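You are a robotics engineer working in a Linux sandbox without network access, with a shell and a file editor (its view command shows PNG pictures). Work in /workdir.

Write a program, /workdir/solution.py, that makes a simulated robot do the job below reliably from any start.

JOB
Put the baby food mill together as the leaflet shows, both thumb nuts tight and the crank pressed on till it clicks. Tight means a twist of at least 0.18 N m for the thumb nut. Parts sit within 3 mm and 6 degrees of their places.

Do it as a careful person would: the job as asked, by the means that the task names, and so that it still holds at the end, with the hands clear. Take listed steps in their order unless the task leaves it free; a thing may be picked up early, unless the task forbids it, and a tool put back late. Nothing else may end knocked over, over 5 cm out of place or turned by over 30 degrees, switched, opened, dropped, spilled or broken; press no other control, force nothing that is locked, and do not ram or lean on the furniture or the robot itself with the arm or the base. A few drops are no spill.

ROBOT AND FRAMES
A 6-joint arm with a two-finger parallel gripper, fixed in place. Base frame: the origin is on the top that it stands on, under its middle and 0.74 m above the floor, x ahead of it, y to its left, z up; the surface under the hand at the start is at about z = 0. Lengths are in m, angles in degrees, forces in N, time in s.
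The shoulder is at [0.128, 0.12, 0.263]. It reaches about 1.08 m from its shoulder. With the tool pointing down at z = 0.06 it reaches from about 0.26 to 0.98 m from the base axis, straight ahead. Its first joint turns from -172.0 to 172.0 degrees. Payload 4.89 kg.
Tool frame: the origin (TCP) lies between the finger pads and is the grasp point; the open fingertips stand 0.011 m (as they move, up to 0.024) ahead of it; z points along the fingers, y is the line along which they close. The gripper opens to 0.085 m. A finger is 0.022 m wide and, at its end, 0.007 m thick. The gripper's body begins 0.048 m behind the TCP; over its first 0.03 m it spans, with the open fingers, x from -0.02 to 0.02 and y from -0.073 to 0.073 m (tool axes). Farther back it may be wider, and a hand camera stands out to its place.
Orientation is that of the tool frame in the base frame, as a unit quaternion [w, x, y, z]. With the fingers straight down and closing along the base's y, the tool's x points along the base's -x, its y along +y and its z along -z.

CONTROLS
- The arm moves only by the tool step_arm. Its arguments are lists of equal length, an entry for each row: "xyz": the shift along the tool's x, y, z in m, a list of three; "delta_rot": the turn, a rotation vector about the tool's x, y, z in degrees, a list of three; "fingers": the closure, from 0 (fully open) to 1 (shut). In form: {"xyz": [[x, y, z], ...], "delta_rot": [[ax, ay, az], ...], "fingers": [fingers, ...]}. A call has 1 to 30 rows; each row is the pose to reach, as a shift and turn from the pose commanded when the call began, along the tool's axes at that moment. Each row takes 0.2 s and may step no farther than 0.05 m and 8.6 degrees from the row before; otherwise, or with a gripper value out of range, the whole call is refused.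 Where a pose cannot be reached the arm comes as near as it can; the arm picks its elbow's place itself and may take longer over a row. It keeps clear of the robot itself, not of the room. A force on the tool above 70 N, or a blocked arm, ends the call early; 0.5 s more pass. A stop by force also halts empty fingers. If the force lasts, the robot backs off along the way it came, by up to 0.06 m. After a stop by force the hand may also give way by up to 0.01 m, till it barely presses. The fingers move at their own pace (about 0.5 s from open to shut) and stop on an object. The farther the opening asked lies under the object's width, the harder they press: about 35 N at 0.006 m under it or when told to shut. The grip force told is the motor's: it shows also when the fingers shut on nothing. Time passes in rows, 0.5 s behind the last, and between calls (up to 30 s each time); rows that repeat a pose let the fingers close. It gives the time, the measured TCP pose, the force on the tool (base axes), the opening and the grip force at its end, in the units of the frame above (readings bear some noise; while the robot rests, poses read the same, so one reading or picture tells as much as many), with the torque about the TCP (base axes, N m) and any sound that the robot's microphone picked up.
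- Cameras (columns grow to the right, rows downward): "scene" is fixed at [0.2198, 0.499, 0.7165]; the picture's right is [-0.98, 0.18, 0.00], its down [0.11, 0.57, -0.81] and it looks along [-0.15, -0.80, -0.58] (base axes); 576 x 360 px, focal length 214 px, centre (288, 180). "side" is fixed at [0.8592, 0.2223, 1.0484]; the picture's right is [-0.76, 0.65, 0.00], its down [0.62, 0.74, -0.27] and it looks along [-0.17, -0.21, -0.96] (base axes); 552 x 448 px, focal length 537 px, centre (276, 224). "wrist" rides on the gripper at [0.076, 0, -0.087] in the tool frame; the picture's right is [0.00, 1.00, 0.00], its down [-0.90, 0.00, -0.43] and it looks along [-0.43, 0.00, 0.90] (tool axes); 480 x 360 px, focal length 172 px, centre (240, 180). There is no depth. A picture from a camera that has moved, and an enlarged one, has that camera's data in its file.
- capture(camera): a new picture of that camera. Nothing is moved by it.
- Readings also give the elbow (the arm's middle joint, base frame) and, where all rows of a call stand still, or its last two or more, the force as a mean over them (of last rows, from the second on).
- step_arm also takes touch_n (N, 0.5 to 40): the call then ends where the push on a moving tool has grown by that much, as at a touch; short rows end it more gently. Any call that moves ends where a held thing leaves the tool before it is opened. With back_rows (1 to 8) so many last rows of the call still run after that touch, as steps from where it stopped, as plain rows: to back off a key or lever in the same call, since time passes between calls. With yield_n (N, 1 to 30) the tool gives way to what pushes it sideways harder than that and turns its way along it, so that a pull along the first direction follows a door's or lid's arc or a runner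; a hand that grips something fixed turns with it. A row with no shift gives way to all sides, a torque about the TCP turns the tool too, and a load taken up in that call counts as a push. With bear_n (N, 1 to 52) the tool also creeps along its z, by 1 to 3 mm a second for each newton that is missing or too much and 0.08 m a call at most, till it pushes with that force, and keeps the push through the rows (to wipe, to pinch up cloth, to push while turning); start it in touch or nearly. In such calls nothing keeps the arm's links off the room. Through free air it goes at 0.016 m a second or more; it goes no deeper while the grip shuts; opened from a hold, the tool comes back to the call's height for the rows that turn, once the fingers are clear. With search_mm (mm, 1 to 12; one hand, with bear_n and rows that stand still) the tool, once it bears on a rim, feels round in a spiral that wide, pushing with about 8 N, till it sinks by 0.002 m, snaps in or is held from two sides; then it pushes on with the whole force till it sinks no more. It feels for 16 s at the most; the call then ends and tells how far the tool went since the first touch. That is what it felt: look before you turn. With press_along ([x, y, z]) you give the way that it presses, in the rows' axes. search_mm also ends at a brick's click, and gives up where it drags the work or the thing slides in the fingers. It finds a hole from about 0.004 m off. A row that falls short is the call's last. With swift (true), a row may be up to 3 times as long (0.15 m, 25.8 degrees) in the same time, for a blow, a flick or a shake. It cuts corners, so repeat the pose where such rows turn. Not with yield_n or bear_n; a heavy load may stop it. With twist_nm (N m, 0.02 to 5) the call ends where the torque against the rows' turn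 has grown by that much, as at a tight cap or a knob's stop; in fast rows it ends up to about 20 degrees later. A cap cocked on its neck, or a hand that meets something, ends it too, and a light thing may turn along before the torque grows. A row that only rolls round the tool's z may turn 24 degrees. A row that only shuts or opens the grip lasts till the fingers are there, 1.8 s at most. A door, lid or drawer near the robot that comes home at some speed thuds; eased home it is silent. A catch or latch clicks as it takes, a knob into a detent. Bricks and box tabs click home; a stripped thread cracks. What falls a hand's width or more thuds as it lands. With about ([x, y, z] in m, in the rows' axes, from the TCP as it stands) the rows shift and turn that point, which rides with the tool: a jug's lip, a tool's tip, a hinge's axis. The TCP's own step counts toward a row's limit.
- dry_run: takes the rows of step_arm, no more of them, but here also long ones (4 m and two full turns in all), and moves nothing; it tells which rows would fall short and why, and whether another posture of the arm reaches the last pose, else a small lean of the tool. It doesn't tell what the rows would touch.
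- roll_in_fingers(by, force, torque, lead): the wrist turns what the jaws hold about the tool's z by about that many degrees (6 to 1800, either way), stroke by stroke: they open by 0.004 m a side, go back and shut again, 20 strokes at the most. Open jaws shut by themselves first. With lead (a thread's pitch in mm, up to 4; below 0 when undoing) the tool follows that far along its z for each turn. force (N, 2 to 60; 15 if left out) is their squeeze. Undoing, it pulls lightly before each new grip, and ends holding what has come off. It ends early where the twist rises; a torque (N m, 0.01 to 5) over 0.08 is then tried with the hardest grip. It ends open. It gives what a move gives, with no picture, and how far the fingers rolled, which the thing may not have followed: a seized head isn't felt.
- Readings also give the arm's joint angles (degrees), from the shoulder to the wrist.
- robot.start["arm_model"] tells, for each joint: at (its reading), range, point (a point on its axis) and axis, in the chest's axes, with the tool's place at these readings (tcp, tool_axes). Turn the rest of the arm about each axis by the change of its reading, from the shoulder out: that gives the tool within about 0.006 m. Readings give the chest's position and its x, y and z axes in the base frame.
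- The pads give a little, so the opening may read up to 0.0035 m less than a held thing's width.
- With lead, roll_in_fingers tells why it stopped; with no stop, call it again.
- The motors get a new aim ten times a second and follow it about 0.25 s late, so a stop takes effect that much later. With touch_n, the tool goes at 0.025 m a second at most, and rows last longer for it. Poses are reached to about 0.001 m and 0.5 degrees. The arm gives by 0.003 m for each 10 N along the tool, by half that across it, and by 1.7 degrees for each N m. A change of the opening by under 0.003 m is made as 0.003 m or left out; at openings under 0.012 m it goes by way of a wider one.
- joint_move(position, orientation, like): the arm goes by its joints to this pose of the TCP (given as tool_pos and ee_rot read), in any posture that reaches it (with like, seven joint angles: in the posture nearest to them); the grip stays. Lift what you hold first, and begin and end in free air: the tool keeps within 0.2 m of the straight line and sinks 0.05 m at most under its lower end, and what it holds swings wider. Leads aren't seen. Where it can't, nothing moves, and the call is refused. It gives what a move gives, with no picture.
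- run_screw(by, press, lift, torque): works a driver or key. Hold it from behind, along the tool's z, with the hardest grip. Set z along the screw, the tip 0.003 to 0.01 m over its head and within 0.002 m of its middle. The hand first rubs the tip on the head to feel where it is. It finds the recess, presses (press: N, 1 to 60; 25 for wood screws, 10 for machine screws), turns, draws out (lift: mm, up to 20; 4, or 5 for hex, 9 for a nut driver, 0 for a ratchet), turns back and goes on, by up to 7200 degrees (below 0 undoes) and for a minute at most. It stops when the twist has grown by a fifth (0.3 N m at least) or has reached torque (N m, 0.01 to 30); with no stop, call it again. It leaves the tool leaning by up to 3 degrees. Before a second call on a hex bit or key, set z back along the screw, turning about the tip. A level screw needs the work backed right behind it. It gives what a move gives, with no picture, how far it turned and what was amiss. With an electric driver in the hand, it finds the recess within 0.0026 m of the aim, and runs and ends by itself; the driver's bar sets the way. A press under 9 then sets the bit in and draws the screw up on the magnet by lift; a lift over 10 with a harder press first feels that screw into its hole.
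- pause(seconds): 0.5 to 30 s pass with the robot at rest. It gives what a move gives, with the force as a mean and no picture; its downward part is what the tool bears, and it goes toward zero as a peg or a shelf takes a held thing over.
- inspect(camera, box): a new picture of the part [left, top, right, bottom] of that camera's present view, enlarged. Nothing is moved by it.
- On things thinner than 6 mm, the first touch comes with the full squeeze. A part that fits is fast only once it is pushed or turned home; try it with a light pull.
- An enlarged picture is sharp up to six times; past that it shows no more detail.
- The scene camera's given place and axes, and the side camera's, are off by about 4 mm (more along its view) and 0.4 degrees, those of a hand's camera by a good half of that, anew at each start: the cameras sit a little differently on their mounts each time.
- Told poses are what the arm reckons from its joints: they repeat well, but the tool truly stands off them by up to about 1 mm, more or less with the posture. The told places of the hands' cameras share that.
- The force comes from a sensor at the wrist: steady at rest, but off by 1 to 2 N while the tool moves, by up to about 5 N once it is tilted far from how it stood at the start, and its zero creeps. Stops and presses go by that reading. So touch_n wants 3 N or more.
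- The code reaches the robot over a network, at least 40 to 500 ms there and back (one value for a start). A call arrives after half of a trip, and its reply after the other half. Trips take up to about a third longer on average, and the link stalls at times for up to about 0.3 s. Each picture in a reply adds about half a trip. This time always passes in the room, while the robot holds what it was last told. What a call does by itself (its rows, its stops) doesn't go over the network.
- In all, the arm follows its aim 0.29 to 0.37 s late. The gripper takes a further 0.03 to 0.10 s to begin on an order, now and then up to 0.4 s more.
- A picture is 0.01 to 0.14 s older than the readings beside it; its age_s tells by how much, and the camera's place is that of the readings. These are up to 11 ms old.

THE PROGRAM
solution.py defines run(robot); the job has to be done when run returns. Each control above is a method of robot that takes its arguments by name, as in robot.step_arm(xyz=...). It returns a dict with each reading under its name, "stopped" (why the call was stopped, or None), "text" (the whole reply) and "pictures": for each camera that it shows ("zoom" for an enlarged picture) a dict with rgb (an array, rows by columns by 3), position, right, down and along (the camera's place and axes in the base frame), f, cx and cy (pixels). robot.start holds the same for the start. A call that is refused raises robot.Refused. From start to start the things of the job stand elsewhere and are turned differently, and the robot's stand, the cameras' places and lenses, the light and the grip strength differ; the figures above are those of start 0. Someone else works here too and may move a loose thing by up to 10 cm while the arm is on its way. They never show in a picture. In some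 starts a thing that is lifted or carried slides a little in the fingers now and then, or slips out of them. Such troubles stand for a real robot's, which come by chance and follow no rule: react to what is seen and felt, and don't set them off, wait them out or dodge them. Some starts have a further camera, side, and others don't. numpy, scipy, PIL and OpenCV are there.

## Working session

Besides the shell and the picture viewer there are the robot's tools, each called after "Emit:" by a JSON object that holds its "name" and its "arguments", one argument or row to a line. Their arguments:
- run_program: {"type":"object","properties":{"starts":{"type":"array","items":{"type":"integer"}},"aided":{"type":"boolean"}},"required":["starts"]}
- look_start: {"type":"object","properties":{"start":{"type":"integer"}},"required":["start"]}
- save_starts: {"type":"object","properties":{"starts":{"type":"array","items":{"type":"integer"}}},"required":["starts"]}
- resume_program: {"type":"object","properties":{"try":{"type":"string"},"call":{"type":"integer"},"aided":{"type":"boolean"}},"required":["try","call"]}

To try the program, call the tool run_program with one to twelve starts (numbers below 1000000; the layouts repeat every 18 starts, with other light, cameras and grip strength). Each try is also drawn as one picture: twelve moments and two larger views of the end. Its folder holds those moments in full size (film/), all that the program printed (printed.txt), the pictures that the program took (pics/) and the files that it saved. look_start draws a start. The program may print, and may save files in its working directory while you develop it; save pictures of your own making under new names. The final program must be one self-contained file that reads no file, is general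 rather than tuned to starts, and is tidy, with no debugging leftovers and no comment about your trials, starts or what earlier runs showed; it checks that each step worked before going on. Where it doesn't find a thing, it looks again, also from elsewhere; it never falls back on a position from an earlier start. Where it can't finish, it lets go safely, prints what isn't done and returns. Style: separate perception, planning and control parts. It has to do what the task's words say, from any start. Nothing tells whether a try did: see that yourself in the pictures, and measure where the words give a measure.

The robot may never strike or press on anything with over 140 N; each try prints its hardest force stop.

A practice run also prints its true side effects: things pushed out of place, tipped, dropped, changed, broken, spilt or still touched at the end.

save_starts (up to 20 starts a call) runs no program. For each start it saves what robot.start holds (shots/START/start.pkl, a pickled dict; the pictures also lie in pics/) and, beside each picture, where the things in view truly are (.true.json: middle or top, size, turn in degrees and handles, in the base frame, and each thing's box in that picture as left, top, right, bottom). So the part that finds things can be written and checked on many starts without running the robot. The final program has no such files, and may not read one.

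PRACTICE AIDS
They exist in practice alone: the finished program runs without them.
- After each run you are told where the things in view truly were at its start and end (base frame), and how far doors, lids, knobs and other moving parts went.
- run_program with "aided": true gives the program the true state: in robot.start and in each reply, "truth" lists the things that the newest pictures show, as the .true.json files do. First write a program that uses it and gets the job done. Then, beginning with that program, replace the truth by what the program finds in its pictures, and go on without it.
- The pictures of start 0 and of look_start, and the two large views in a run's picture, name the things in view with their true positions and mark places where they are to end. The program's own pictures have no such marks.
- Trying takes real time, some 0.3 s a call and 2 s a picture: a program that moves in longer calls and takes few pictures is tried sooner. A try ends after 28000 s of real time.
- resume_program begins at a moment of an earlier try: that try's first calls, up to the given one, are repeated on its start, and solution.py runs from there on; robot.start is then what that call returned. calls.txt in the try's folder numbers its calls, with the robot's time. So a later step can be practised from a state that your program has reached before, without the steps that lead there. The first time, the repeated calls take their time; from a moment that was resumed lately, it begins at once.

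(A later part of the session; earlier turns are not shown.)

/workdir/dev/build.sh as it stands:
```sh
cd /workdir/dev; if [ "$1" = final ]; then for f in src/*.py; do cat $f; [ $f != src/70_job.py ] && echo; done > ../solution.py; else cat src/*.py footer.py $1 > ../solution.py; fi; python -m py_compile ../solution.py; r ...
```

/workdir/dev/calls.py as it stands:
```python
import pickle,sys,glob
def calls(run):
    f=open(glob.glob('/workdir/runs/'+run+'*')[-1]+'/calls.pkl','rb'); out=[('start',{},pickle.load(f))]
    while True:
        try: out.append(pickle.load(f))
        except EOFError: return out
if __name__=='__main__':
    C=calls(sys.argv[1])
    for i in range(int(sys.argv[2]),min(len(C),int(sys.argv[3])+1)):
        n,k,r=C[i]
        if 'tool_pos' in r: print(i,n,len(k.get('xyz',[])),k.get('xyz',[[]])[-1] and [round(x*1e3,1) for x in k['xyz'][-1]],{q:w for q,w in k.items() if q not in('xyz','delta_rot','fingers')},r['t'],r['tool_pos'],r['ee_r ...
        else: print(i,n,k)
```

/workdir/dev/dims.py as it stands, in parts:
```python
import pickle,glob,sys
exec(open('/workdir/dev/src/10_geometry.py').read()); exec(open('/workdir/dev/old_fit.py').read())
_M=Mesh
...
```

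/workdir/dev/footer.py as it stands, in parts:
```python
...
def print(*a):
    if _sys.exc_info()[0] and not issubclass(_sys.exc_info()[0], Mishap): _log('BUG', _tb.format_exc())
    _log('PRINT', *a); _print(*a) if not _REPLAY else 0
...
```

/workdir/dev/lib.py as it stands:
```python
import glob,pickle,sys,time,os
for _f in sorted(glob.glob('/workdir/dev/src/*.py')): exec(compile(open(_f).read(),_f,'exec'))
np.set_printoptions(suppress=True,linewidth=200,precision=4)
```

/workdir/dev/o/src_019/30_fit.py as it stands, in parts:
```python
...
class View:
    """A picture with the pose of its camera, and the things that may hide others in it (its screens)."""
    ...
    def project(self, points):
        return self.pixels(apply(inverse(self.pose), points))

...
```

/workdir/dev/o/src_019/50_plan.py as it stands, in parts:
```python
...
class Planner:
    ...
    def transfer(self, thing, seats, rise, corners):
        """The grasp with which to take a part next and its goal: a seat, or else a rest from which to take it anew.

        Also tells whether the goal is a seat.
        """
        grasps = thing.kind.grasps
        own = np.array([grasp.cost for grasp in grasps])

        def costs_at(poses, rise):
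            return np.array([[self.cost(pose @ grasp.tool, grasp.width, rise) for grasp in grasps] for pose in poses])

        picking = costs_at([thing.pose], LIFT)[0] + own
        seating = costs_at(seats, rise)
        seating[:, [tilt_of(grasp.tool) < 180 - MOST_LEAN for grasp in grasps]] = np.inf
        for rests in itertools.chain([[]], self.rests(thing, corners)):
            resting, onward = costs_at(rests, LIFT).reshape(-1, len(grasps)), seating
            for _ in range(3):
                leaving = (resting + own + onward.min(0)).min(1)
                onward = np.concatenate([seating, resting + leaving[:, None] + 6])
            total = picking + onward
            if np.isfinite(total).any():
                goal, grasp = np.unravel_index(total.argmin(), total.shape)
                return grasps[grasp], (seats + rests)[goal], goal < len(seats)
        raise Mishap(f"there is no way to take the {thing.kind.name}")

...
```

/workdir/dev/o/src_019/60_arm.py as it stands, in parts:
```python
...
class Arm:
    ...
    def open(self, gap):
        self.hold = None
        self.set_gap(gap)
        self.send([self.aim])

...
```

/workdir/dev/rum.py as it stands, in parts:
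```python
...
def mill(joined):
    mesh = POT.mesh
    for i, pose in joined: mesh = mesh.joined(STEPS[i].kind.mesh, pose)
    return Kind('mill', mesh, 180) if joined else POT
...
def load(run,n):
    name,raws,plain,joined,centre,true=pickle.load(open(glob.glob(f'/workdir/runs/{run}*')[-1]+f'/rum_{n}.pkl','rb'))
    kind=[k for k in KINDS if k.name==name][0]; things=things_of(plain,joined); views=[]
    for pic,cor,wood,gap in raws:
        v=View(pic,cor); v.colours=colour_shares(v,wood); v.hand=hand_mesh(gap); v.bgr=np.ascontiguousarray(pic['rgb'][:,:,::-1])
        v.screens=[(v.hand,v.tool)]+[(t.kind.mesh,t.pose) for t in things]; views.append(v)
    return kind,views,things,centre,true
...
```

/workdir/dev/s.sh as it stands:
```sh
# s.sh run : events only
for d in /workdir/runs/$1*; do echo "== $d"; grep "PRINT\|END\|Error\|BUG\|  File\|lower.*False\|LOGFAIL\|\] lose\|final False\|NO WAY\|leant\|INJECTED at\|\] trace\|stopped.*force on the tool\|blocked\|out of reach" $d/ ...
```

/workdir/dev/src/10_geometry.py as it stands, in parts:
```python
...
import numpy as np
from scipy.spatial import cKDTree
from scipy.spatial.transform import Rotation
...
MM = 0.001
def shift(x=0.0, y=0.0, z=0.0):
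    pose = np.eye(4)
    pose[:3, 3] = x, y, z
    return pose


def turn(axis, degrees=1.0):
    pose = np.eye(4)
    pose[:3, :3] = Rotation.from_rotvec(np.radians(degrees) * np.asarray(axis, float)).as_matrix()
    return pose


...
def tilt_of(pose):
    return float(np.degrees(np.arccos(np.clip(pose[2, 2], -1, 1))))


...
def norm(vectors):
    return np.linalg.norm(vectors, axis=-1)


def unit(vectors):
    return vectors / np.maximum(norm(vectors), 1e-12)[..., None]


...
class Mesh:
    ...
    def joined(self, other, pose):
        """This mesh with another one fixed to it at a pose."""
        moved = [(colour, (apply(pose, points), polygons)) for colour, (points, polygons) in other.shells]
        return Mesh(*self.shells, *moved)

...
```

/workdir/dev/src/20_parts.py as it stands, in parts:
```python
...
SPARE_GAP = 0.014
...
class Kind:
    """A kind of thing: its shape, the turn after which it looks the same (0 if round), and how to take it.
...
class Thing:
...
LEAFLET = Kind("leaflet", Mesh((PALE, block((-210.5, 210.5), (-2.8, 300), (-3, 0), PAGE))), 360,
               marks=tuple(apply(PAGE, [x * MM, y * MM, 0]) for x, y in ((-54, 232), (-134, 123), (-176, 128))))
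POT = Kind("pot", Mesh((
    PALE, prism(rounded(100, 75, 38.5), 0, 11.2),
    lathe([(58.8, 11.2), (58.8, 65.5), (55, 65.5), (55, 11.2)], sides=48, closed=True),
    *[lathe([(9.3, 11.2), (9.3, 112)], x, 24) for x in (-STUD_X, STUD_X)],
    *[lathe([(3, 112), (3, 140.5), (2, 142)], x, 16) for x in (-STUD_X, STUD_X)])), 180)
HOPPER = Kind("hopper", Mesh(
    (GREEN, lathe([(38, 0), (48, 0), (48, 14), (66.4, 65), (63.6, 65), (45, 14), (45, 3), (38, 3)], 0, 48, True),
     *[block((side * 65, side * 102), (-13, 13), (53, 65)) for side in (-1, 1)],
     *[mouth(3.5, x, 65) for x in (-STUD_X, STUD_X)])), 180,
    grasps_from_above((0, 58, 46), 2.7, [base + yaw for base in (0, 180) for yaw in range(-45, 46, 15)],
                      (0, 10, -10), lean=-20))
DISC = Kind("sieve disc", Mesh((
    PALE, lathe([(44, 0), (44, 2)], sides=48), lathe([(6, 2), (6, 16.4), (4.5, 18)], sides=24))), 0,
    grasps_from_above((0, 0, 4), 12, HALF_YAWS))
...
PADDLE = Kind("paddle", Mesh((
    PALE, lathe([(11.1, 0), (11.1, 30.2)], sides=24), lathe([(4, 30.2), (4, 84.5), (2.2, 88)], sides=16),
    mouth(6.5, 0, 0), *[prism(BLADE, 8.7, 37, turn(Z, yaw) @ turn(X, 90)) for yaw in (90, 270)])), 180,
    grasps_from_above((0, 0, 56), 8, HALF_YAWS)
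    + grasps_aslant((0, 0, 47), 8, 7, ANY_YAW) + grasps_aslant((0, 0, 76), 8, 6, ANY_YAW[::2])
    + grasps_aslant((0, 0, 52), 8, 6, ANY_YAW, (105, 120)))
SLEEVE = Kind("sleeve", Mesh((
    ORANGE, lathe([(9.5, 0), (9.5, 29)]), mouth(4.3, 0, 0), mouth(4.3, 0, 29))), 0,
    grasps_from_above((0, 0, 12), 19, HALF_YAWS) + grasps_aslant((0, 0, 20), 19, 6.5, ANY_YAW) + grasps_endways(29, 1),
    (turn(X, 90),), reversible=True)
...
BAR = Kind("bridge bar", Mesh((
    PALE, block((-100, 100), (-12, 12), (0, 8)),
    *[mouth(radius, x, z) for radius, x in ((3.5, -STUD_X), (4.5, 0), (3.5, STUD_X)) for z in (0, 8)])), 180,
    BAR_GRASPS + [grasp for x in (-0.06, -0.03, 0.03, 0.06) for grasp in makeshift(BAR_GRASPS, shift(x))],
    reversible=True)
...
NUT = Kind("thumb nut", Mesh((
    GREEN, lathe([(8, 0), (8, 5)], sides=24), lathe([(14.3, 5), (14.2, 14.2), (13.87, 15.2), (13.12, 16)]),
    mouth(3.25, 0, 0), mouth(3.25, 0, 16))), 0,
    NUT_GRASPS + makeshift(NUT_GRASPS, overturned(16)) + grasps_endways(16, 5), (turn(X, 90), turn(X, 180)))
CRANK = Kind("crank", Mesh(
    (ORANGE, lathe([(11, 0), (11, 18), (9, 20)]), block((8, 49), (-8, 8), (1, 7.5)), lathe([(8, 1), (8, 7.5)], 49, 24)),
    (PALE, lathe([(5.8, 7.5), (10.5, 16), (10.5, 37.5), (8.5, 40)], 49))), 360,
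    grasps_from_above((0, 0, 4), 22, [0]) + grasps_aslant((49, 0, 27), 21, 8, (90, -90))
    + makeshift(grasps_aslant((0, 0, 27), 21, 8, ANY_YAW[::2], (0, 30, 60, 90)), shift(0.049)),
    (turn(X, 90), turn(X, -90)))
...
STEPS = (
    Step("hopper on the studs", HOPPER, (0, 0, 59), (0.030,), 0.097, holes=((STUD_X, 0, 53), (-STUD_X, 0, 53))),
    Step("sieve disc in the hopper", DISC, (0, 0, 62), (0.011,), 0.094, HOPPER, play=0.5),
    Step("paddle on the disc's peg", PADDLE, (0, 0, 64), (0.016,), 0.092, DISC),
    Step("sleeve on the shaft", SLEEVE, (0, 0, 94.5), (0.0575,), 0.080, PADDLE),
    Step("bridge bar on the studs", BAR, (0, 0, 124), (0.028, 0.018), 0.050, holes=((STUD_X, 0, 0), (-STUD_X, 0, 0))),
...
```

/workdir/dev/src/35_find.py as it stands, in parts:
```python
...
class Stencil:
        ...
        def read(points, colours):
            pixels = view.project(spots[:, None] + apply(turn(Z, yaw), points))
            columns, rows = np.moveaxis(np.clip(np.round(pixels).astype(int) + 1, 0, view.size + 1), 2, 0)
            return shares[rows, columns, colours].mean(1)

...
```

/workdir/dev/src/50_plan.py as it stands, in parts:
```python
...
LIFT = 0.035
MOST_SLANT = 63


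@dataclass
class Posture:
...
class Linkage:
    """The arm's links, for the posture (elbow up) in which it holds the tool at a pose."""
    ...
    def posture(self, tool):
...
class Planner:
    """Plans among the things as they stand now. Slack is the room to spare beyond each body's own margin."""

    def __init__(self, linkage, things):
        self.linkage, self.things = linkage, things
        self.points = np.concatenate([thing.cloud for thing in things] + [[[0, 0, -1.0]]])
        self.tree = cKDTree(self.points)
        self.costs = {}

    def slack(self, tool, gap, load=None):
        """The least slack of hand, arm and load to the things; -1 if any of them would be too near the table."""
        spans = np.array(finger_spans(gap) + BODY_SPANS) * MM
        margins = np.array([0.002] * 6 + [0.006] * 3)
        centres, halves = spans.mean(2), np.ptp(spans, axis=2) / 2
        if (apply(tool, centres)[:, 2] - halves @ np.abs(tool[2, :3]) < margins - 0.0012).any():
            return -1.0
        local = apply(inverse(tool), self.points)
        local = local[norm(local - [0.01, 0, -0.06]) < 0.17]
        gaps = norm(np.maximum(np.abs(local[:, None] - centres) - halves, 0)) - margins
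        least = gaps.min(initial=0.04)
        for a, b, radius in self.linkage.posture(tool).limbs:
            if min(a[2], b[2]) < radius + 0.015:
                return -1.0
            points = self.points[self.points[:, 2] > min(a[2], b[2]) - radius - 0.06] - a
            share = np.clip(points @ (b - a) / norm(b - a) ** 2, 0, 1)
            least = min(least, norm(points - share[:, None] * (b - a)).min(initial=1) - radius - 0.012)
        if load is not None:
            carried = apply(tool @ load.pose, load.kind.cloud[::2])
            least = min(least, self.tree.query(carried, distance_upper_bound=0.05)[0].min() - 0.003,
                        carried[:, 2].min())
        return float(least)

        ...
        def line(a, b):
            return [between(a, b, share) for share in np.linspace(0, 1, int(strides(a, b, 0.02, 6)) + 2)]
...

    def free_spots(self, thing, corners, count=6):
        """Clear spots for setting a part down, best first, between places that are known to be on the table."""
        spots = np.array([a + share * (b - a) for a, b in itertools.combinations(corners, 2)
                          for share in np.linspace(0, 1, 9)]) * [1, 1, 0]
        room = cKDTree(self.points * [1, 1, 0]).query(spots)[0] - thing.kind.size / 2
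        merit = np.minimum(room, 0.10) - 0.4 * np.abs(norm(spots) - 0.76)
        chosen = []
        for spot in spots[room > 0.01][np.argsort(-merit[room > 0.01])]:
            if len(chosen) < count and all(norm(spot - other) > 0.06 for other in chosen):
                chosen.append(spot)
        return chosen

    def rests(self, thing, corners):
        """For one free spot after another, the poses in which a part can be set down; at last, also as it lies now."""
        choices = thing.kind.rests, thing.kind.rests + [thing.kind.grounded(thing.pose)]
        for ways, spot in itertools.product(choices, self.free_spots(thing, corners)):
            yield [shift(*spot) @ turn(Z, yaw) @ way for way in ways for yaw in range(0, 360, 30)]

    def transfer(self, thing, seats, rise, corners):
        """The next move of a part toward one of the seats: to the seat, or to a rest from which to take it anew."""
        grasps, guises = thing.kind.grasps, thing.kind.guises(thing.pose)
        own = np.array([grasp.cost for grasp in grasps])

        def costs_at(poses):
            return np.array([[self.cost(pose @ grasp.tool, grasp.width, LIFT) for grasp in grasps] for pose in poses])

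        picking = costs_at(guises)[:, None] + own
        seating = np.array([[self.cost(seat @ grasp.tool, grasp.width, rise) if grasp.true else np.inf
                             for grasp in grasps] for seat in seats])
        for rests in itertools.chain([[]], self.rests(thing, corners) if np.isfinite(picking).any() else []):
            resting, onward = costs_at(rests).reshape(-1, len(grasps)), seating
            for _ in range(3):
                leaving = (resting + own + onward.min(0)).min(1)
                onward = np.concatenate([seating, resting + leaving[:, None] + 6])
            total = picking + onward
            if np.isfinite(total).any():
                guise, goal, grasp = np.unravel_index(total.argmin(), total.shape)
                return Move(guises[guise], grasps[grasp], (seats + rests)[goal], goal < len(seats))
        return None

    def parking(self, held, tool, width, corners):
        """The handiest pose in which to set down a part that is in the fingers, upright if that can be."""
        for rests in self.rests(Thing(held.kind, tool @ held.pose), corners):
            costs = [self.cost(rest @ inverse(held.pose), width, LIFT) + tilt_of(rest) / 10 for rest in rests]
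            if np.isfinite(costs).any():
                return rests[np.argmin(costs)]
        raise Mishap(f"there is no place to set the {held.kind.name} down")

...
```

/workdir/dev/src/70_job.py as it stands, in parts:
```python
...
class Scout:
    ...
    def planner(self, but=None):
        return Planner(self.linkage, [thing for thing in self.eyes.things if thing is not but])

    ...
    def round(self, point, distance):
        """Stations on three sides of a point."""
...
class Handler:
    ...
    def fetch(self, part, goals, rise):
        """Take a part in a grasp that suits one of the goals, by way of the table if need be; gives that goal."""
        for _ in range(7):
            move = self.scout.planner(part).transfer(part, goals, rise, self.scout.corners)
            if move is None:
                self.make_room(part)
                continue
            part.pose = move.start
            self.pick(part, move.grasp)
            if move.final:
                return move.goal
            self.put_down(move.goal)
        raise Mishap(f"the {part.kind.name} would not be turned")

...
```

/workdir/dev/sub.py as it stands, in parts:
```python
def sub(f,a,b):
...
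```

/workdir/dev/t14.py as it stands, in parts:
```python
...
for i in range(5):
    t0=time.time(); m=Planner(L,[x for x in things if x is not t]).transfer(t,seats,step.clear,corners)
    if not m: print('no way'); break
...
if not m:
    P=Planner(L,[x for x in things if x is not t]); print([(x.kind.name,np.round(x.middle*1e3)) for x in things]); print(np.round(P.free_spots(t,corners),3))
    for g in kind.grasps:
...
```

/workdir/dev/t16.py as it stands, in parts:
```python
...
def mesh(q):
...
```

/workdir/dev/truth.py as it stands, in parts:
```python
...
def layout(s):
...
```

Emit:
{"name": "run_program", "arguments": {
  "starts": [7,10,11],
  "aided": true
}}

```text
start 7: the program ran to its end; ended at 1535 s after 566 calls; force stops 0; side effects: none; picture: runs/023_start7/film.png
truly, at the start (base frame, m): food mill pot middle [0.588, 0.105, 0.071], turned 86.0 degrees; mill hopper middle [0.913, -0.095, 0.033], turned 135.0 degrees; sieve disc middle [0.801, -0.318, 0.009], turned -39.0 degrees; mill paddle middle [0.714, -0.22, 0.044], turned 46.0 degrees; pressure sleeve middle [0.623, -0.107, 0.015], turned 116.0 degrees; bridge bar middle [0.81, -0.15, 0.004], turned 135.0 degrees; thumb nut middle [0.691, -0.074, 0.008], turned 47.0 degrees; thumb nut middle [0.892, -0.264, 0.008], turned -46.0 degrees; mill crank middle [0.784, -0.008, 0.02], turned -136.0 degrees; food mill leaflet middle [0.369, -0.149, 0.133], turned 136.0 degrees
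truly, at the end (base frame, m): food mill pot middle [0.586, 0.105, 0.071], turned 86.0 degrees; mill hopper middle [0.586, 0.105, 0.091], turned 86.0 degrees; sieve disc middle [0.587, 0.105, 0.071], turned -49.0 degrees; mill paddle middle [0.587, 0.105, 0.108], turned 85.0 degrees; pressure sleeve middle [0.587, 0.105, 0.109], turned -108.0 degrees; bridge bar middle [0.587, 0.104, 0.128], turned -94.0 degrees; thumb nut middle [0.592, 0.187, 0.14], turned -82.0 degrees; thumb nut middle [0.581, 0.023, 0.14], turned -134.0 degrees; mill crank middle [0.585, 0.081, 0.158], turned -94.0 degrees
paddle on the disc's peg: the part slipped out of the fingers
sleeve on the shaft: the part slipped out of the fingers
bridge bar on the studs: the part slipped out of the fingers
first thumb nut tight: the thumb nut is not where it was
first thumb nut tight: the part slipped out of the fingers
first thumb nut tight: a move ended early (stopped in row 2: the arm was blocked; the commanded pose is now the measured one)
first thumb nut tight: a move ended early (stopped in row 3: the arm was blocked; the commanded pose is now the measured one)
first thumb nut tight: a move ended early (stopped in row 3: the arm was blocked; the commanded pose is now the measured one)
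the thumb nut caught on its way down
second thumb nut tight: the part slipped out of the fingers
crank pressed on: the part slipped out of the fingers
The mill is put together.

start 10: the program ran to its end; ended at 1104 s after 456 calls; force stops 0; side effects: none; picture: runs/023_start10/film.png
truly, at the start (base frame, m): food mill pot middle [0.691, 0.021, 0.071], turned -53.0 degrees; mill hopper middle [0.985, -0.18, 0.033], turned 137.0 degrees; sieve disc middle [0.865, -0.378, 0.009], turned 128.0 degrees; mill paddle middle [0.832, -0.29, 0.044], turned 43.0 degrees; pressure sleeve middle [0.757, -0.266, 0.015], turned -92.0 degrees; bridge bar middle [0.867, -0.214, 0.004], turned 135.0 degrees; thumb nut middle [0.73, -0.213, 0.008], turned -38.0 degrees; thumb nut middle [0.94, -0.335, 0.008], turned -36.0 degrees; mill crank middle [0.851, -0.079, 0.02], turned -131.0 degrees; food mill leaflet middle [0.535, -0.261, 0.133], turned 131.0 degrees
truly, at the end (base frame, m): food mill pot middle [0.688, 0.02, 0.071], turned -53.0 degrees; mill hopper middle [0.688, 0.02, 0.091], turned 127.0 degrees; sieve disc middle [0.688, 0.02, 0.071], turned 157.0 degrees; mill paddle middle [0.688, 0.02, 0.108], turned 125.0 degrees; pressure sleeve middle [0.688, 0.02, 0.109], turned -161.0 degrees; bridge bar middle [0.688, 0.02, 0.128], turned 127.0 degrees; thumb nut middle [0.738, -0.045, 0.14], turned -119.0 degrees; thumb nut middle [0.639, 0.086, 0.14], turned 105.0 degrees; mill crank middle [0.702, 0.001, 0.158], turned -54.0 degrees
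paddle on the disc's peg: the part slipped out of the fingers
sleeve on the shaft: the part slipped out of the fingers
bridge bar on the studs: the part slipped out of the fingers
first thumb nut tight: the part slipped out of the fingers
second thumb nut tight: the part slipped out of the fingers
crank pressed on: the part slipped out of the fingers
The mill is put together.

start 11: the program ran to its end; ended at 1320 s after 519 calls; force stops 0; side effects: none; picture: runs/023_start11/film.png
truly, at the start (base frame, m): food mill pot middle [0.646, -0.07, 0.071], turned -141.0 degrees; mill hopper middle [0.911, -0.23, 0.033], turned -37.0 degrees; sieve disc middle [0.83, -0.475, 0.009], turned -111.0 degrees; mill paddle middle [0.774, -0.366, 0.044], turned 25.0 degrees; pressure sleeve middle [0.705, -0.299, 0.015], turned -60.0 degrees; bridge bar middle [0.61, -0.29, 0.004], turned 136.0 degrees; thumb nut middle [0.674, -0.225, 0.008], turned 136.0 degrees; thumb nut middle [0.907, -0.389, 0.008], turned -35.0 degrees; mill crank middle [0.752, -0.183, 0.02], turned -145.0 degrees
truly, at the end (base frame, m): food mill pot middle [0.644, -0.069, 0.071], turned -140.0 degrees; mill hopper middle [0.644, -0.068, 0.091], turned 40.0 degrees; sieve disc middle [0.645, -0.068, 0.071], turned -75.0 degrees; mill paddle middle [0.645, -0.068, 0.108], turned 39.0 degrees; pressure sleeve middle [0.645, -0.068, 0.109], turned -134.0 degrees; bridge bar middle [0.645, -0.068, 0.128], turned -140.0 degrees; thumb nut middle [0.707, -0.016, 0.14], turned -92.0 degrees; thumb nut middle [0.581, -0.121, 0.14], turned 28.0 degrees; mill crank middle [0.626, -0.084, 0.158], turned -140.0 degrees
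paddle on the disc's peg: the part slipped out of the fingers
sleeve on the shaft: the part slipped out of the fingers
bridge bar on the studs: the part slipped out of the fingers
first thumb nut tight: the part slipped out of the fingers
second thumb nut tight: the part slipped out of the fingers
crank pressed on: the part slipped out of the fingers
The mill is put together.
```

```bash
cd /workdir/dev; W=150 sh s.sh 023 | grep -v "\] lose\|slipped out"
```

```text
== /workdir/runs/023_start10
[104 146s] INJECTED at [0.832, -0.2904, 0.2639]
[113 167s] trace paddle FOUND mid [ 832. -296.   44.]
[156 241s] INJECTED at [0.7247, -0.0555, 0.2231]
[165 262s] trace sleeve FOUND mid [ 741. -152.   15.]
[203 329s] INJECTED at [0.8653, -0.216, 0.206]
[215 350s] trace bridge bar FOUND mid [ 865. -215.    4.]
[255 412s] INJECTED at [0.7407, -0.0497, 0.1976]
[265 436s] trace thumb nut FOUND mid [ 841. -211.    8.]
[312 674s] INJECTED at [0.7503, -0.0118, 0.215]
[324 697s] trace thumb nut FOUND mid [754. -78.   8.]
[381 951s] INJECTED at [0.835, -0.0445, 0.2131]
[390 971s] trace crank FOUND mid [867.  -9.  11.]
[390 971s] transfer crank t90>t90 pick
[405 1014s] transfer crank t90>t0 pick
[456 1104s] PRINT The mill is put together.
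[456 1104s] END
== /workdir/runs/023_start11
[94 151s] INJECTED at [0.6764, -0.1128, 0.2363]
[121 206s] trace paddle FOUND mid [ 679. -264.   10.]
[121 206s] transfer paddle t99>t99 pick
[135 252s] transfer paddle t99>t0 pick
[186 347s] INJECTED at [0.6956, -0.2416, 0.2212]
[196 370s] trace sleeve FOUND mid [ 749. -226.   10.]
[196 370s] transfer sleeve t90>t0 pick
[248 473s] INJECTED at [0.6244, -0.2539, 0.2118]
[260 496s] trace bridge bar FOUND mid [ 609. -290.    4.]
[306 575s] INJECTED at [0.6851, -0.1697, 0.1857]
[319 599s] trace thumb nut FOUND mid [ 716. -371.    8.]
[319 599s] transfer thumb nut t180>t90 pick
[334 647s] transfer thumb nut t90>t90 pick
[348 683s] transfer thumb nut t90>t0 pick
[408 944s] INJECTED at [0.6522, -0.1627, 0.184]
[418 969s] trace thumb nut FOUND mid [ 689. -249.    8.]
[464 1214s] INJECTED at [0.7353, -0.1301, 0.2129]
[473 1236s] trace crank FOUND mid [ 820. -131.   20.]
[519 1320s] PRINT The mill is put together.
[519 1320s] END
== /workdir/runs/023_start7
[97 177s] INJECTED at [0.6706, -0.0433, 0.2358]
[106 201s] trace paddle FOUND mid [ 757. -172.   44.]
[141 278s] INJECTED at [0.6091, 0.0302, 0.2207]
[150 302s] trace sleeve FOUND mid [702. -35.  10.]
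[150 302s] transfer sleeve t90>t0 pick
[163 340s]   >> step_arm [0.7229, -0.3066, 0.0578] the wrist leant on something, up to 25 N
[165 346s]   >> step_arm [0.7229, -0.2352, 0.0956] the wrist leant on something, up to 9 N
[198 406s] INJECTED at [0.7611, -0.0683, 0.2108]
[214 436s] trace bridge bar FOUND mid [803. -87.   4.]
[249 508s] PRINT first thumb nut tight: the thumb nut is not where it was
[262 531s] trace thumb nut FOUND mid [608. -58.   8.]
[262 531s] transfer thumb nut t180>t180 pick
[277 580s] transfer thumb nut t180>t90 pick
[290 611s]   >> step_arm [0.7235, -0.3067, 0.0536] the wrist leant on something, up to 17 N
[291 611s] transfer thumb nut t90>t0 pick
[292 619s]   >> step_arm [0.7209, -0.1889, 0.0799] the wrist leant on something, up to 6 N
[313 660s] INJECTED at [0.7028, -0.0419, 0.1694]
[332 698s] trace thumb nut FOUND mid [ 680. -285.    8.]
[332 698s] transfer thumb nut t180>t180 pick
[346 736s] transfer thumb nut t180>t90 pick
[360 769s] transfer thumb nut t90>t0 pick
[361 777s]   >> step_arm [0.7216, -0.3085, 0.0578] the wrist leant on something, up to 31 N
[363 779s]   >> step_arm [0.722, -0.3055, 0.0554] the wrist leant on something, up to 31 N / stops so far: 1 / stopped in row 2: the arm was blocked; 
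[363 779s] PRINT first thumb nut tight: a move ended early (stopped in row 2: the arm was blocked; the commanded pose is now the measured one)
[364 782s]   >> step_arm [0.721, -0.3575, 0.086] the wrist leant on something, up to 15 N / stops so far: 1
[366 787s] transfer thumb nut t90>t0 pick
[367 795s]   >> step_arm [0.7214, -0.3061, 0.0557] the wrist leant on something, up to 21 N / stops so far: 1
[369 797s]   >> step_arm [0.721, -0.298, 0.05] the wrist leant on something, up to 29 N / stops so far: 2 / stopped in row 3: the arm was blocked; the
[369 797s] PRINT first thumb nut tight: a move ended early (stopped in row 3: the arm was blocked; the commanded pose is now the measured one)
```

```bash
cd /workdir/dev; cat > t17.py <<'EOF'
from rum import *
from calls import calls
C=calls('023_start7'); L=Linkage(C[0][2]); r=C[163][2]
w,x,y,z=r['ee_rot']; T=shift(*r['tool_pos']); T[:3,:3]=Rotation.from_quat([x,y,z,w]).as_matrix()
for a,b,rad in L.posture(T).limbs[3:]: print(np.round(a,3),np.round(b,3),rad)
ims=[]
for i in [i for i,c in enumerate(C[:12]) if c[0]=='capture'][:2]:
    v=View(C[i][2]['pictures']['wrist'],np.eye(4)); im=cv2.resize(np.ascontiguousarray(C[i][2]['pictures']['wrist']['rgb'][:,:,::-1]),None,fx=1.8,fy=1.8)
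    for a,b,rad in L.posture(T).limbs[4:]:
        p=np.round(v.project(np.array([a,b]))*1.8).astype(int); cv2.line(im,tuple(p[0]),tuple(p[1]),(0,0,255),2)
        p=np.round(v.project(np.array([a,b])*[1,1,0])*1.8).astype(int); cv2.line(im,tuple(p[0]),tuple(p[1]),(255,0,0),1)
    ims.append(im); print(np.round(v.pose[:3,3],3))
cv2.imwrite('a.png',np.hstack(ims))
EOF
python t17.py
```

```text
[ 0.34  -0.29   0.399] [ 0.589 -0.558  0.257] 0.047
[ 0.576 -0.569  0.257] [ 0.682 -0.471  0.257] 0.048
[ 0.673 -0.462  0.273] [ 0.724 -0.516  0.179] 0.048
[ 0.724 -0.534  0.189] [ 0.723 -0.421  0.124] 0.048
[ 0.479 -0.191  0.708]
[ 0.674 -0.119  0.467]
```

View /workdir/dev/a.png

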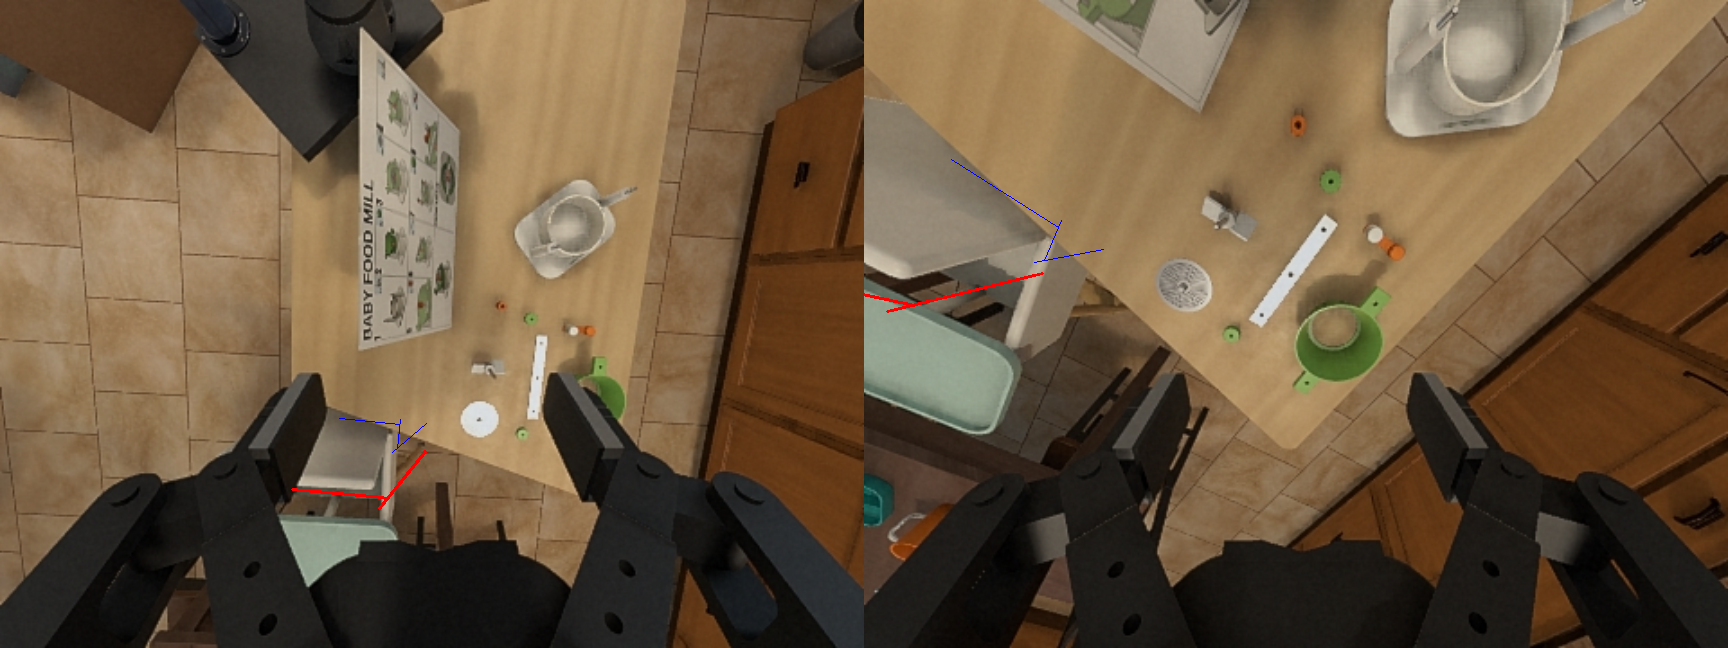

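```bash
cd /workdir/dev; cat > t18.py <<'EOF'
from rum import *
from calls import calls
C=calls('023_start7'); ims=[]; V=[]
for i in [i for i,c in enumerate(C[:12]) if c[0]=='capture'][:2]:
    V.append(View(C[i][2]['pictures']['wrist'],np.eye(4))); ims.append(np.ascontiguousarray(C[i][2]['pictures']['wrist']['rgb'][:,:,::-1]))
def tri(px):
    A=np.zeros((3,3)); b=np.zeros(3)
    for v,p in zip(V,px):
        d=unit(v.pose[:3,:3]@np.r_[(np.array(p)/1.8-v.centre)/v.f,1]); M=np.eye(3)-np.outer(d,d); A+=M; b+=M@v.pose[:3,3]
    x=np.linalg.solve(A,b); return np.round(x,3),[np.round(v.project(x[None])[0]*1.8-p,1) for v,p in zip(V,px)]
print('chair back corner',tri([(374,489),(904-864,277)]))
print('tray corner',tri([(392,524),(1018-864,365)]))
print('table corner/edge', [np.round(V[1].pose[:3,3]+d*(-V[1].pose[2,3]/d[2]),3) for d in [V[1].pose[:3,:3]@np.r_[(np.array(p)/1.8-V[1].centre)/V[1].f,1] for p in ((1285-864,452),(2,70),(1700-864,10))]])
print('stand corner',np.round(V[0].pose[:3,3]+(lambda d:d*(-V[0].pose[2,3]/d[2]))(V[0].pose[:3,:3]@np.r_[(np.array((307,158))/1.8-V[0].centre)/V[0].f,1]),3))
EOF
python t18.py; grep -l leant /workdir/runs/*/log.txt; python - <<'EOF'
import cv2,numpy as np,glob
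S=[(s,glob.glob(f'/workdir/shots/{s}/pics/*side.png')) for s in range(18)]; S=[(s,cv2.resize(cv2.imread(f[0]),(400,320),interpolation=cv2.INTER_AREA)) for s,f in S if f]
for s,im in S: cv2.putText(im,str(s),(5,20),0,.7,(0,0,255),2)
S=[im for s,im in S][:12]
while len(S)%4: S.append(S[0]*0)
cv2.imwrite('/workdir/dev/a.png',np.vstack([np.hstack(S[i:i+4]) for i in range(0,len(S),4)]))
EOF
```

```text
chair back corner (array([ 0.699, -0.53 ,  0.162]), [array([-0.1, -0.9]), array([-0.6,  1.5])])
tray corner (array([ 0.894, -0.688, -0.03 ]), [array([1.4, 3.9]), array([ 0.6, -5.2])])
table corner/edge [array([ 1.185, -0.23 , -0.   ]), array([ 0.473, -0.608,  0.   ]), array([0.588, 0.359, 0.   ])]
stand corner [ 0.103 -0.214  0.   ]
/workdir/runs/010_start0/log.txt
/workdir/runs/011_start0/log.txt
/workdir/runs/012_start0/log.txt
/workdir/runs/013_start0/log.txt
/workdir/runs/014_start0/log.txt
/workdir/runs/018_start4/log.txt
/workdir/runs/022_start2/log.txt
/workdir/runs/023_start7/log.txt
```

View /workdir/dev/a.png

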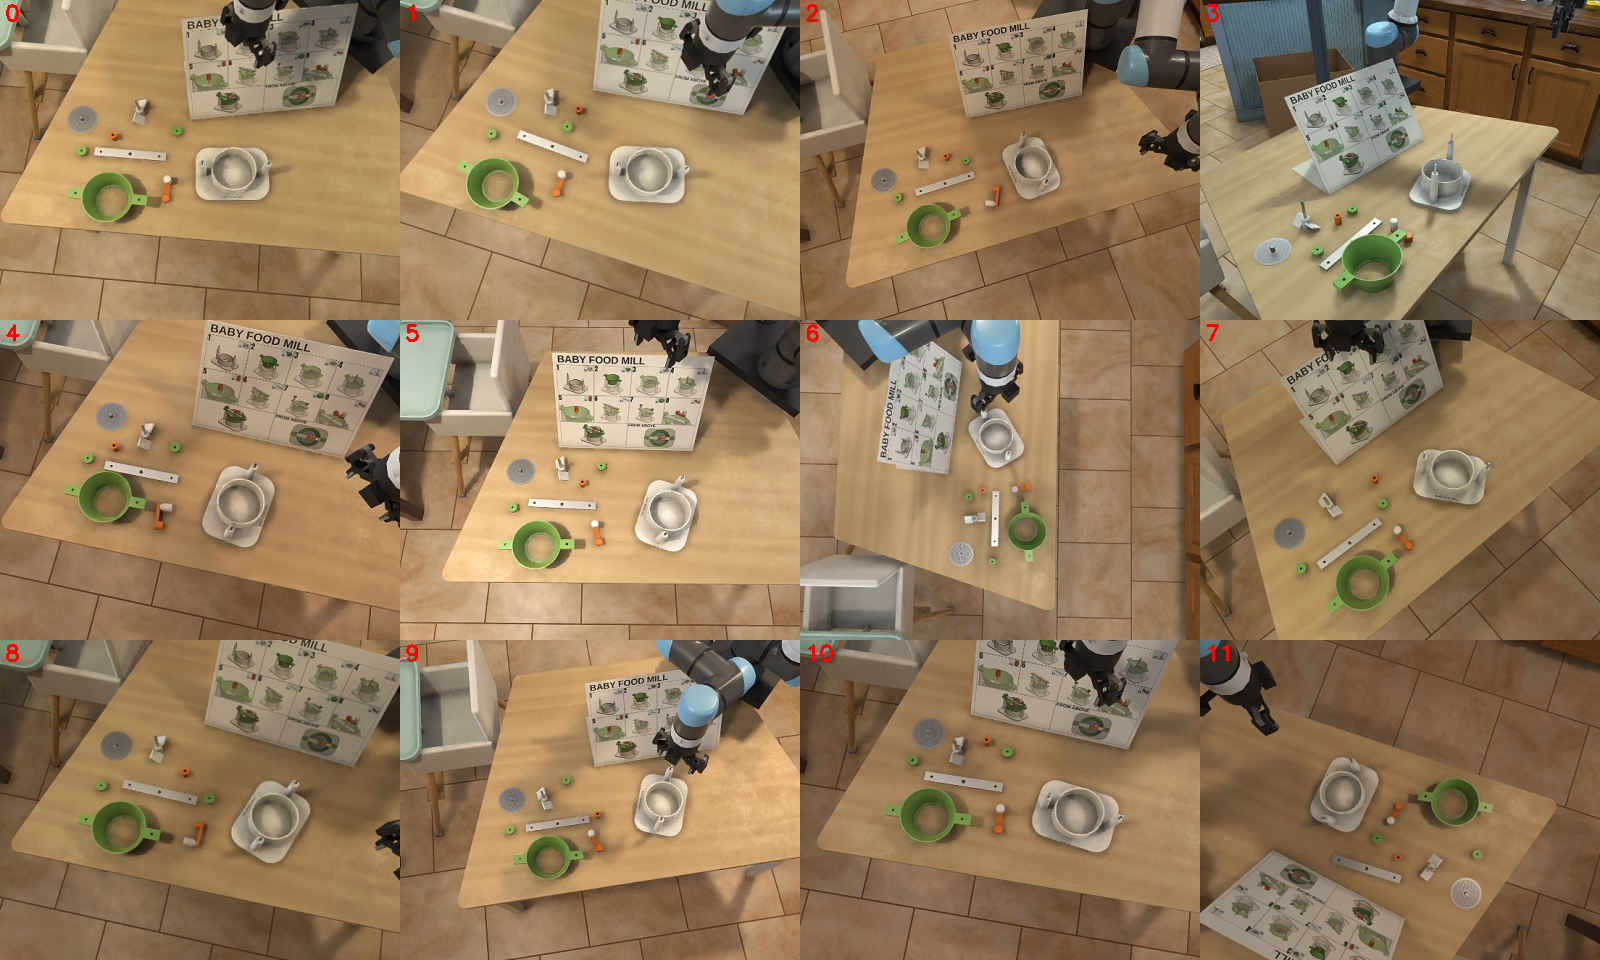

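```bash
cd /workdir/dev; grep -h leant /workdir/runs/014_start0/log.txt /workdir/runs/018_start4/log.txt | sed 's/ gap .* M \[[^]]*\]//' | cut -c1-170 | head -5; cat truth.py t10.py; cat > e.py <<'EOF'
from sub import sub
sub('geometry','from scipy.spatial import cKDTree','from scipy.spatial import ConvexHull, cKDTree')
sub('plan','''MOST_SLANT = 63
''','''MOST_SLANT = 63
FURNITURE = 0.195
BRIM = 0.07
''')
sub('plan','''    """Plans among the things as they stand now. Slack is the room to spare beyond each body's own margin."""

    def __init__(self, linkage, things):
        self.linkage, self.things = linkage, things
        self.points = np.concatenate([thing.cloud for thing in things] + [[[0, 0, -1.0]]])
        self.tree = cKDTree(self.points)
        self.costs = {}
''','''    """Plans among the things as they stand now. Slack is the room to spare beyond each body's own margin.

    Corners are places known to be on the table. Farther than a brim beyond them, furniture may stand above its top.
    """

    def __init__(self, linkage, things, corners):
        self.linkage, self.corners = linkage, corners
        self.points = np.concatenate([thing.cloud for thing in things] + [[[0, 0, -1.0]]])
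        self.tree = cKDTree(self.points)
        known = [*corners, *self.points[self.points[:, 2] < 0.01], *(linkage.base + 0.12 * np.array([X, Y, -X, -Y]))]
        self.bounds = ConvexHull(np.array(known)[:, :2]).equations
        self.costs = {}

    def too_low(self, a, b, radius):
        """Whether a link would come too near the table or the furniture round it."""
        points = np.linspace(a, b, 7)
        beyond = (points[:, :2] @ self.bounds[:, :2].T + self.bounds[:, 2]).max(1) + radius > BRIM
        return (points[:, 2] - radius < np.where(beyond, FURNITURE, 0.015)).any()
''')
sub('plan','''            if min(a[2], b[2]) < radius + 0.015:
''','''            if min(a[2], b[2]) < radius + FURNITURE and self.too_low(a, b, radius):
''')
s=open('src/50_plan.py').read()
s=s.replace('def free_spots(self, thing, corners, count=6)','def free_spots(self, thing, count=6)').replace('itertools.combinations(corners, 2)','itertools.combinations(self.corners, 2)').replace('def rests(self, thing, corners)','def rests(self, thing)').replace('self.free_spots(thing, corners)','self.free_spots(thing)').replace('seats, rise, corners)','seats, rise)').replace('self.rests(thing, corners)','self.rests(thing)').replace('tool, width, corners)','tool, width)').replace('tool @ held.pose), corners)','tool @ held.pose))').replace(', between places that are known to be on the table.',', between the corners.')
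open('src/50_plan.py','w').write(s)
s=open('src/70_job.py').read()
s=s.replace(', self.scout.corners)',')').replace('if thing is not but])','if thing is not but], self.corners)')
open('src/70_job.py','w').write(s)
s=open('t14.py').read().replace('is not t])','is not t],corners)').replace('step.clear,corners','step.clear').replace('free_spots(t,corners)','free_spots(t)'); open('t14.py','w').write(s)
EOF
python e.py; grep -n corners src/*.py | grep -v "^src/[123]"
```

```text
[9 15s]   >> step_arm {} [0.3919, -0.386, 0.5999] the upper arm leant on something, up to 7 N
[14 28s]   >> step_arm {} [0.3836, -0.3955, 0.5993] the upper arm leant on something, up to 6 N
import json,glob
def layout(s):
    th={}
    for f in glob.glob(f'/workdir/shots/{s}/pics/*.true.json'):
        for t in json.load(open(f))['things']: th[(t['name'],tuple(t['centre']))]=t
    return list(th.values())
from lib import *
from calls import calls
from truth import layout
C=calls('018_start4'); L=Linkage(C[0][2])
mesh=POT.mesh
for s in STEPS[:7]: mesh=mesh.joined(s.kind.mesh,shift(*np.array(s.seat)*MM))
for s in (2,4,8,12,16):
    T=layout(s); get=lambda n:[t for t in T if n in t['name']]
    pot=get('pot')[0]; lf=(get('leaflet') or [dict(centre=[.315,-.159] if s==2 else [.42,-.2],yaw=131)])[0]; cr=get('crank')[0]
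    mill=Thing(Kind('mill',mesh,360),shift(*pot['centre'][:2])@turn(Z,pot['yaw']))
    leaf=Thing(LEAFLET,shift(*lf['centre'][:2])@turn(Z,lf['yaw']))
    corners=[np.array(t['centre']) for t in T if 'leaflet' not in t['name']]
    for r in (1,2):
        crank=Thing(CRANK,shift(*cr['centre'][:2])@turn(Z,cr['yaw'])@CRANK.rests[r])
        seats=[mill.pose@shift(0,0,.1395)@turn(Z,y) for y in (0,180)]
        out=''
        for hop in range(4):
            P=Planner(L,[mill,leaf]); t0=time.time()
            try: g,goal,final=P.transfer(crank,seats,.038,corners)
            except Mishap as e: out+=str(e); break
            a,b=crank.pose@g.tool,goal@g.tool
            out+=' | pick tilt %.0f sl %.3f -> (%.2f %.2f) tilt %.0f sl %.3f crank tilt %.0f %.1fs'%(180-tilt_of(a),P.slack(a,.035),*goal[:2,3],180-tilt_of(b),P.slack(b,.035),tilt_of(goal),time.time()-t0)
            crank.pose=goal
            if final: break
        print(s,r,len(corners),out)
src/50_plan.py:97:    def __init__(self, linkage, things, corners):
src/50_plan.py:98:        self.linkage, self.corners = linkage, corners
src/50_plan.py:101:        known = [*corners, *self.points[self.points[:, 2] < 0.01], *(linkage.base + 0.12 * np.array([X, Y, -X, -Y]))]
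src/50_plan.py:189:        """Clear spots for setting a part down, best first, between the corners."""
src/50_plan.py:190:        spots = np.array([a + share * (b - a) for a, b in itertools.combinations(self.corners, 2)
src/70_job.py:20:        self.corners = []
src/70_job.py:24:        return Planner(self.linkage, [thing for thing in self.eyes.things if thing is not but], self.corners)
src/70_job.py:79:        self.corners = [thing.middle for thing in self.eyes.things if thing.kind is not LEAFLET]
src/70_job.py:81:            thing.pose = shift(*np.mean(self.corners, axis=0))
src/70_job.py:95:        everywhere = self.sweep(heading(np.mean(self.corners, axis=0)) + 12)
```

```bash
cd /workdir/dev; cat > world.py <<'EOF'
from rum import *
from rum import _p
from truth import layout
NAMES={'pot':POT,'hopper':HOPPER,'disc':DISC,'paddle':PADDLE,'sleeve':SLEEVE,'bar':BAR,'nut':NUT,'crank':CRANK,'leaflet':LEAFLET}
LEAF={2:([.315,-.159],131),11:([.432,-.27],135)}
def world(s):
    L=Linkage(pickle.load(open(f'/workdir/shots/{s}/start.pkl','rb'))); things=[]
    for t in layout(s):
        k=NAMES[t['name'].split()[-1]]; rest=k.rests[1 if k is CRANK and t['centre'][2]<.015 else 0]
        things.append(Thing(k,shift(*t['centre'][:2])@turn(Z,t['yaw'])@(rest if k is not LEAFLET else np.eye(4))))
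    if not any(t.kind is LEAFLET for t in things):
        c,y=LEAF.get(s,([.42,-.2],135)); things.append(Thing(LEAFLET,shift(*c)@turn(Z,y)))
    return L,things,[t.middle for t in things if t.kind is not LEAFLET]
def plan(L,things,corners,part,step,mill,hops=5):
    seats=[mill.pose@shift(*np.array(step.seat)*MM)@turn(Z,y) for y in step.yaws]; moves=[]; pose=part.pose
    for i in range(hops):
        P=Planner(L,[t for t in things if t is not part],corners); m=P.transfer(Thing(part.kind,pose),seats,step.clear)
        if not m: return None
        moves.append((m,P)); pose=m.goal
        if m.final: return moves
def advance(things,part,step,mill):
    things.remove(part); mill.kind=Kind('mill',mill.kind.mesh.joined(step.kind.mesh,shift(*np.array(step.seat)*MM)),180)
EOF
cat > t19.py <<'EOF'
from world import *
for s in range(18):
    L,things,corners=world(s); mill=[t for t in things if t.kind is POT][0]; out='%2d n%d'%(s,len(things))
    for step in STEPS:
        parts=[t for t in things if t.kind is step.kind]
        if not parts: out+=' ??'; continue
        part=min(parts,key=lambda t:norm(t.middle-mill.middle)); r=plan(L,things,corners,part,step,mill)
        if not r: out+=' | %s NONE'%step.kind.name
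        else:
            m,P=r[0]; tool=m.start@m.grasp.tool; low=min(min(a[2],b[2])-rad for a,b,rad in L.posture(tool).limbs[3:6])
            out+=' | %d t%2.0f s%4.1f l%.2f'%(len(r),180-tilt_of(tool),P.slack(tool,m.grasp.width+SPARE_GAP)*1e3,low)
        advance(things,part,step,mill)
    print(out,flush=True)
EOF
time python t19.py
```

```text
 0 n10 | 1 t20 s35.2 l0.24 | 1 t 0 s23.6 l0.22 | 1 t 0 s15.5 l0.27 | 1 t 0 s15.4 l0.23 | 1 t 0 s36.9 l0.22 | 1 t20 s19.4 l0.21 | 1 t 0 s31.4 l0.22 | 1 t 0 s18.4 l0.22
 1 n10 | 1 t20 s40.0 l0.23 | 1 t 0 s24.5 l0.22 | 1 t 0 s26.0 l0.27 | 1 t10 s14.3 l0.23 | 1 t 0 s21.0 l0.22 | 1 t 0 s38.4 l0.22 | 1 t 0 s40.0 l0.22 | 1 t 0 s40.0 l0.22
 2 n10 | 1 t20 s 8.6 l0.22 | 1 t 0 s 7.9 l0.22 | 1 t 0 s 7.7 l0.27 | 1 t 0 s 8.2 l0.23 | 1 t 0 s 8.6 l0.22 | 1 t 0 s 8.6 l0.22 | 1 t 0 s 8.5 l0.22 | 2 t60 s 8.6 l0.10
 3 n10 | 1 t20 s13.1 l0.24 | sieve disc NONE | paddle NONE | sleeve NONE | bridge bar NONE | 1 t 0 s39.1 l0.22 | thumb nut NONE | crank NONE
 4 n10 | 1 t20 s30.3 l0.22 | 1 t 0 s 3.7 l0.22 | 1 t 0 s35.3 l0.27 | 1 t 0 s13.3 l0.23 | 1 t 0 s36.8 l0.22 | 1 t10 s24.9 l0.22 | 1 t10 s10.2 l0.20 | 3 t15 s27.9 l0.19
 5 n10 | 1 t20 s40.0 l0.22 | 1 t 0 s14.1 l0.22 | 1 t 0 s27.3 l0.27 | 1 t 0 s26.9 l0.23 | 1 t 0 s40.0 l0.22 | 1 t10 s14.4 l0.22 | 1 t10 s40.0 l0.20 | 1 t 0 s40.0 l0.22
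 6 n10 | 1 t20 s24.0 l0.24 | 1 t10 s18.7 l0.20 | 1 t 0 s40.0 l0.27 | 1 t 0 s11.7 l0.23 | 1 t 0 s40.0 l0.22 | 1 t10 s40.0 l0.22 | 1 t20 s29.7 l0.17 | 1 t 0 s21.0 l0.22
 7 n10 | 1 t20 s40.0 l0.25 | 1 t 0 s17.6 l0.22 | 1 t 0 s40.0 l0.27 | 1 t 0 s23.7 l0.23 | 1 t 0 s40.0 l0.22 | 1 t 0 s15.6 l0.22 | 1 t 0 s40.0 l0.22 | 1 t 0 s40.0 l0.22
 8 n10 | 1 t20 s40.0 l0.23 | 1 t10 s15.2 l0.20 | 1 t 0 s31.8 l0.27 | 1 t 0 s18.4 l0.23 | 1 t 0 s40.0 l0.22 | 1 t 0 s14.2 l0.22 | 1 t20 s40.0 l0.17 | 3 t15 s40.0 l0.22
 9 n10 | 1 t20 s39.2 l0.23 | 1 t 0 s19.7 l0.22 | 1 t 0 s40.0 l0.27 | 1 t 0 s13.2 l0.23 | 1 t 0 s40.0 l0.22 | 1 t10 s18.5 l0.22 | 1 t10 s28.3 l0.20 | 1 t 0 s40.0 l0.22
10 n10 | 1 t20 s26.1 l0.24 | 1 t 0 s 6.8 l0.22 | 1 t 0 s40.0 l0.27 | 1 t10 s12.1 l0.23 | 1 t 0 s40.0 l0.22 | 1 t10 s24.1 l0.22 | 1 t20 s26.6 l0.17 | 1 t 0 s17.0 l0.22
11 n10 | 1 t20 s34.2 l0.22 | 1 t10 s23.1 l0.21 | 1 t 0 s35.7 l0.27 | 1 t10 s23.4 l0.23 | bridge bar NONE | 1 t 0 s11.3 l0.22 | 1 t10 s40.0 l0.20 | 1 t 0 s 8.1 l0.22
12 n10 | 1 t20 s40.0 l0.25 | 1 t 0 s21.6 l0.22 | 1 t 0 s40.0 l0.27 | 1 t 0 s11.7 l0.23 | 1 t 0 s40.0 l0.22 | 1 t10 s15.9 l0.22 | 1 t10 s40.0 l0.20 | 3 t 0 s27.5 l0.22
13 n10 | 1 t20 s40.0 l0.24 | 1 t 0 s12.3 l0.22 | 1 t 0 s40.0 l0.27 | 1 t 0 s16.4 l0.23 | 1 t 0 s40.0 l0.22 | 1 t 0 s23.0 l0.22 | 1 t20 s40.0 l0.17 | 1 t 0 s40.0 l0.22
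14 n10 | 1 t20 s40.0 l0.25 | 1 t 0 s 7.3 l0.22 | 1 t 0 s15.8 l0.27 | 1 t10 s18.8 l0.23 | 1 t 0 s40.0 l0.22 | 1 t 0 s20.6 l0.22 | 1 t10 s17.8 l0.20 | 1 t 0 s40.0 l0.22
15 n10 | 1 t20 s33.3 l0.23 | 1 t 0 s22.6 l0.22 | 1 t 0 s40.0 l0.27 | 1 t 0 s 9.4 l0.23 | 1 t 0 s28.0 l0.22 | 1 t 0 s40.0 l0.22 | 1 t20 s40.0 l0.17 | 1 t 0 s35.7 l0.22
16 n10 | 1 t20 s40.0 l0.22 | 1 t 0 s 4.5 l0.22 | 1 t 0 s16.4 l0.27 | 1 t 0 s10.4 l0.23 | 1 t 0 s40.0 l0.22 | 1 t 0 s13.4 l0.22 | 1 t20 s17.9 l0.17 | 3 t15 s19.0 l0.18
17 n10 | 1 t20 s40.0 l0.22 | 1 t 0 s18.6 l0.22 | 1 t 0 s40.0 l0.27 | 1 t 0 s29.0 l0.23 | 1 t 0 s40.0 l0.22 | 1 t 0 s40.0 l0.22 | 1 t10 s40.0 l0.20 | 1 t 0 s40.0 l0.22
real	4m39.178s
user	4m36.436s
sys	0m0.347s
```

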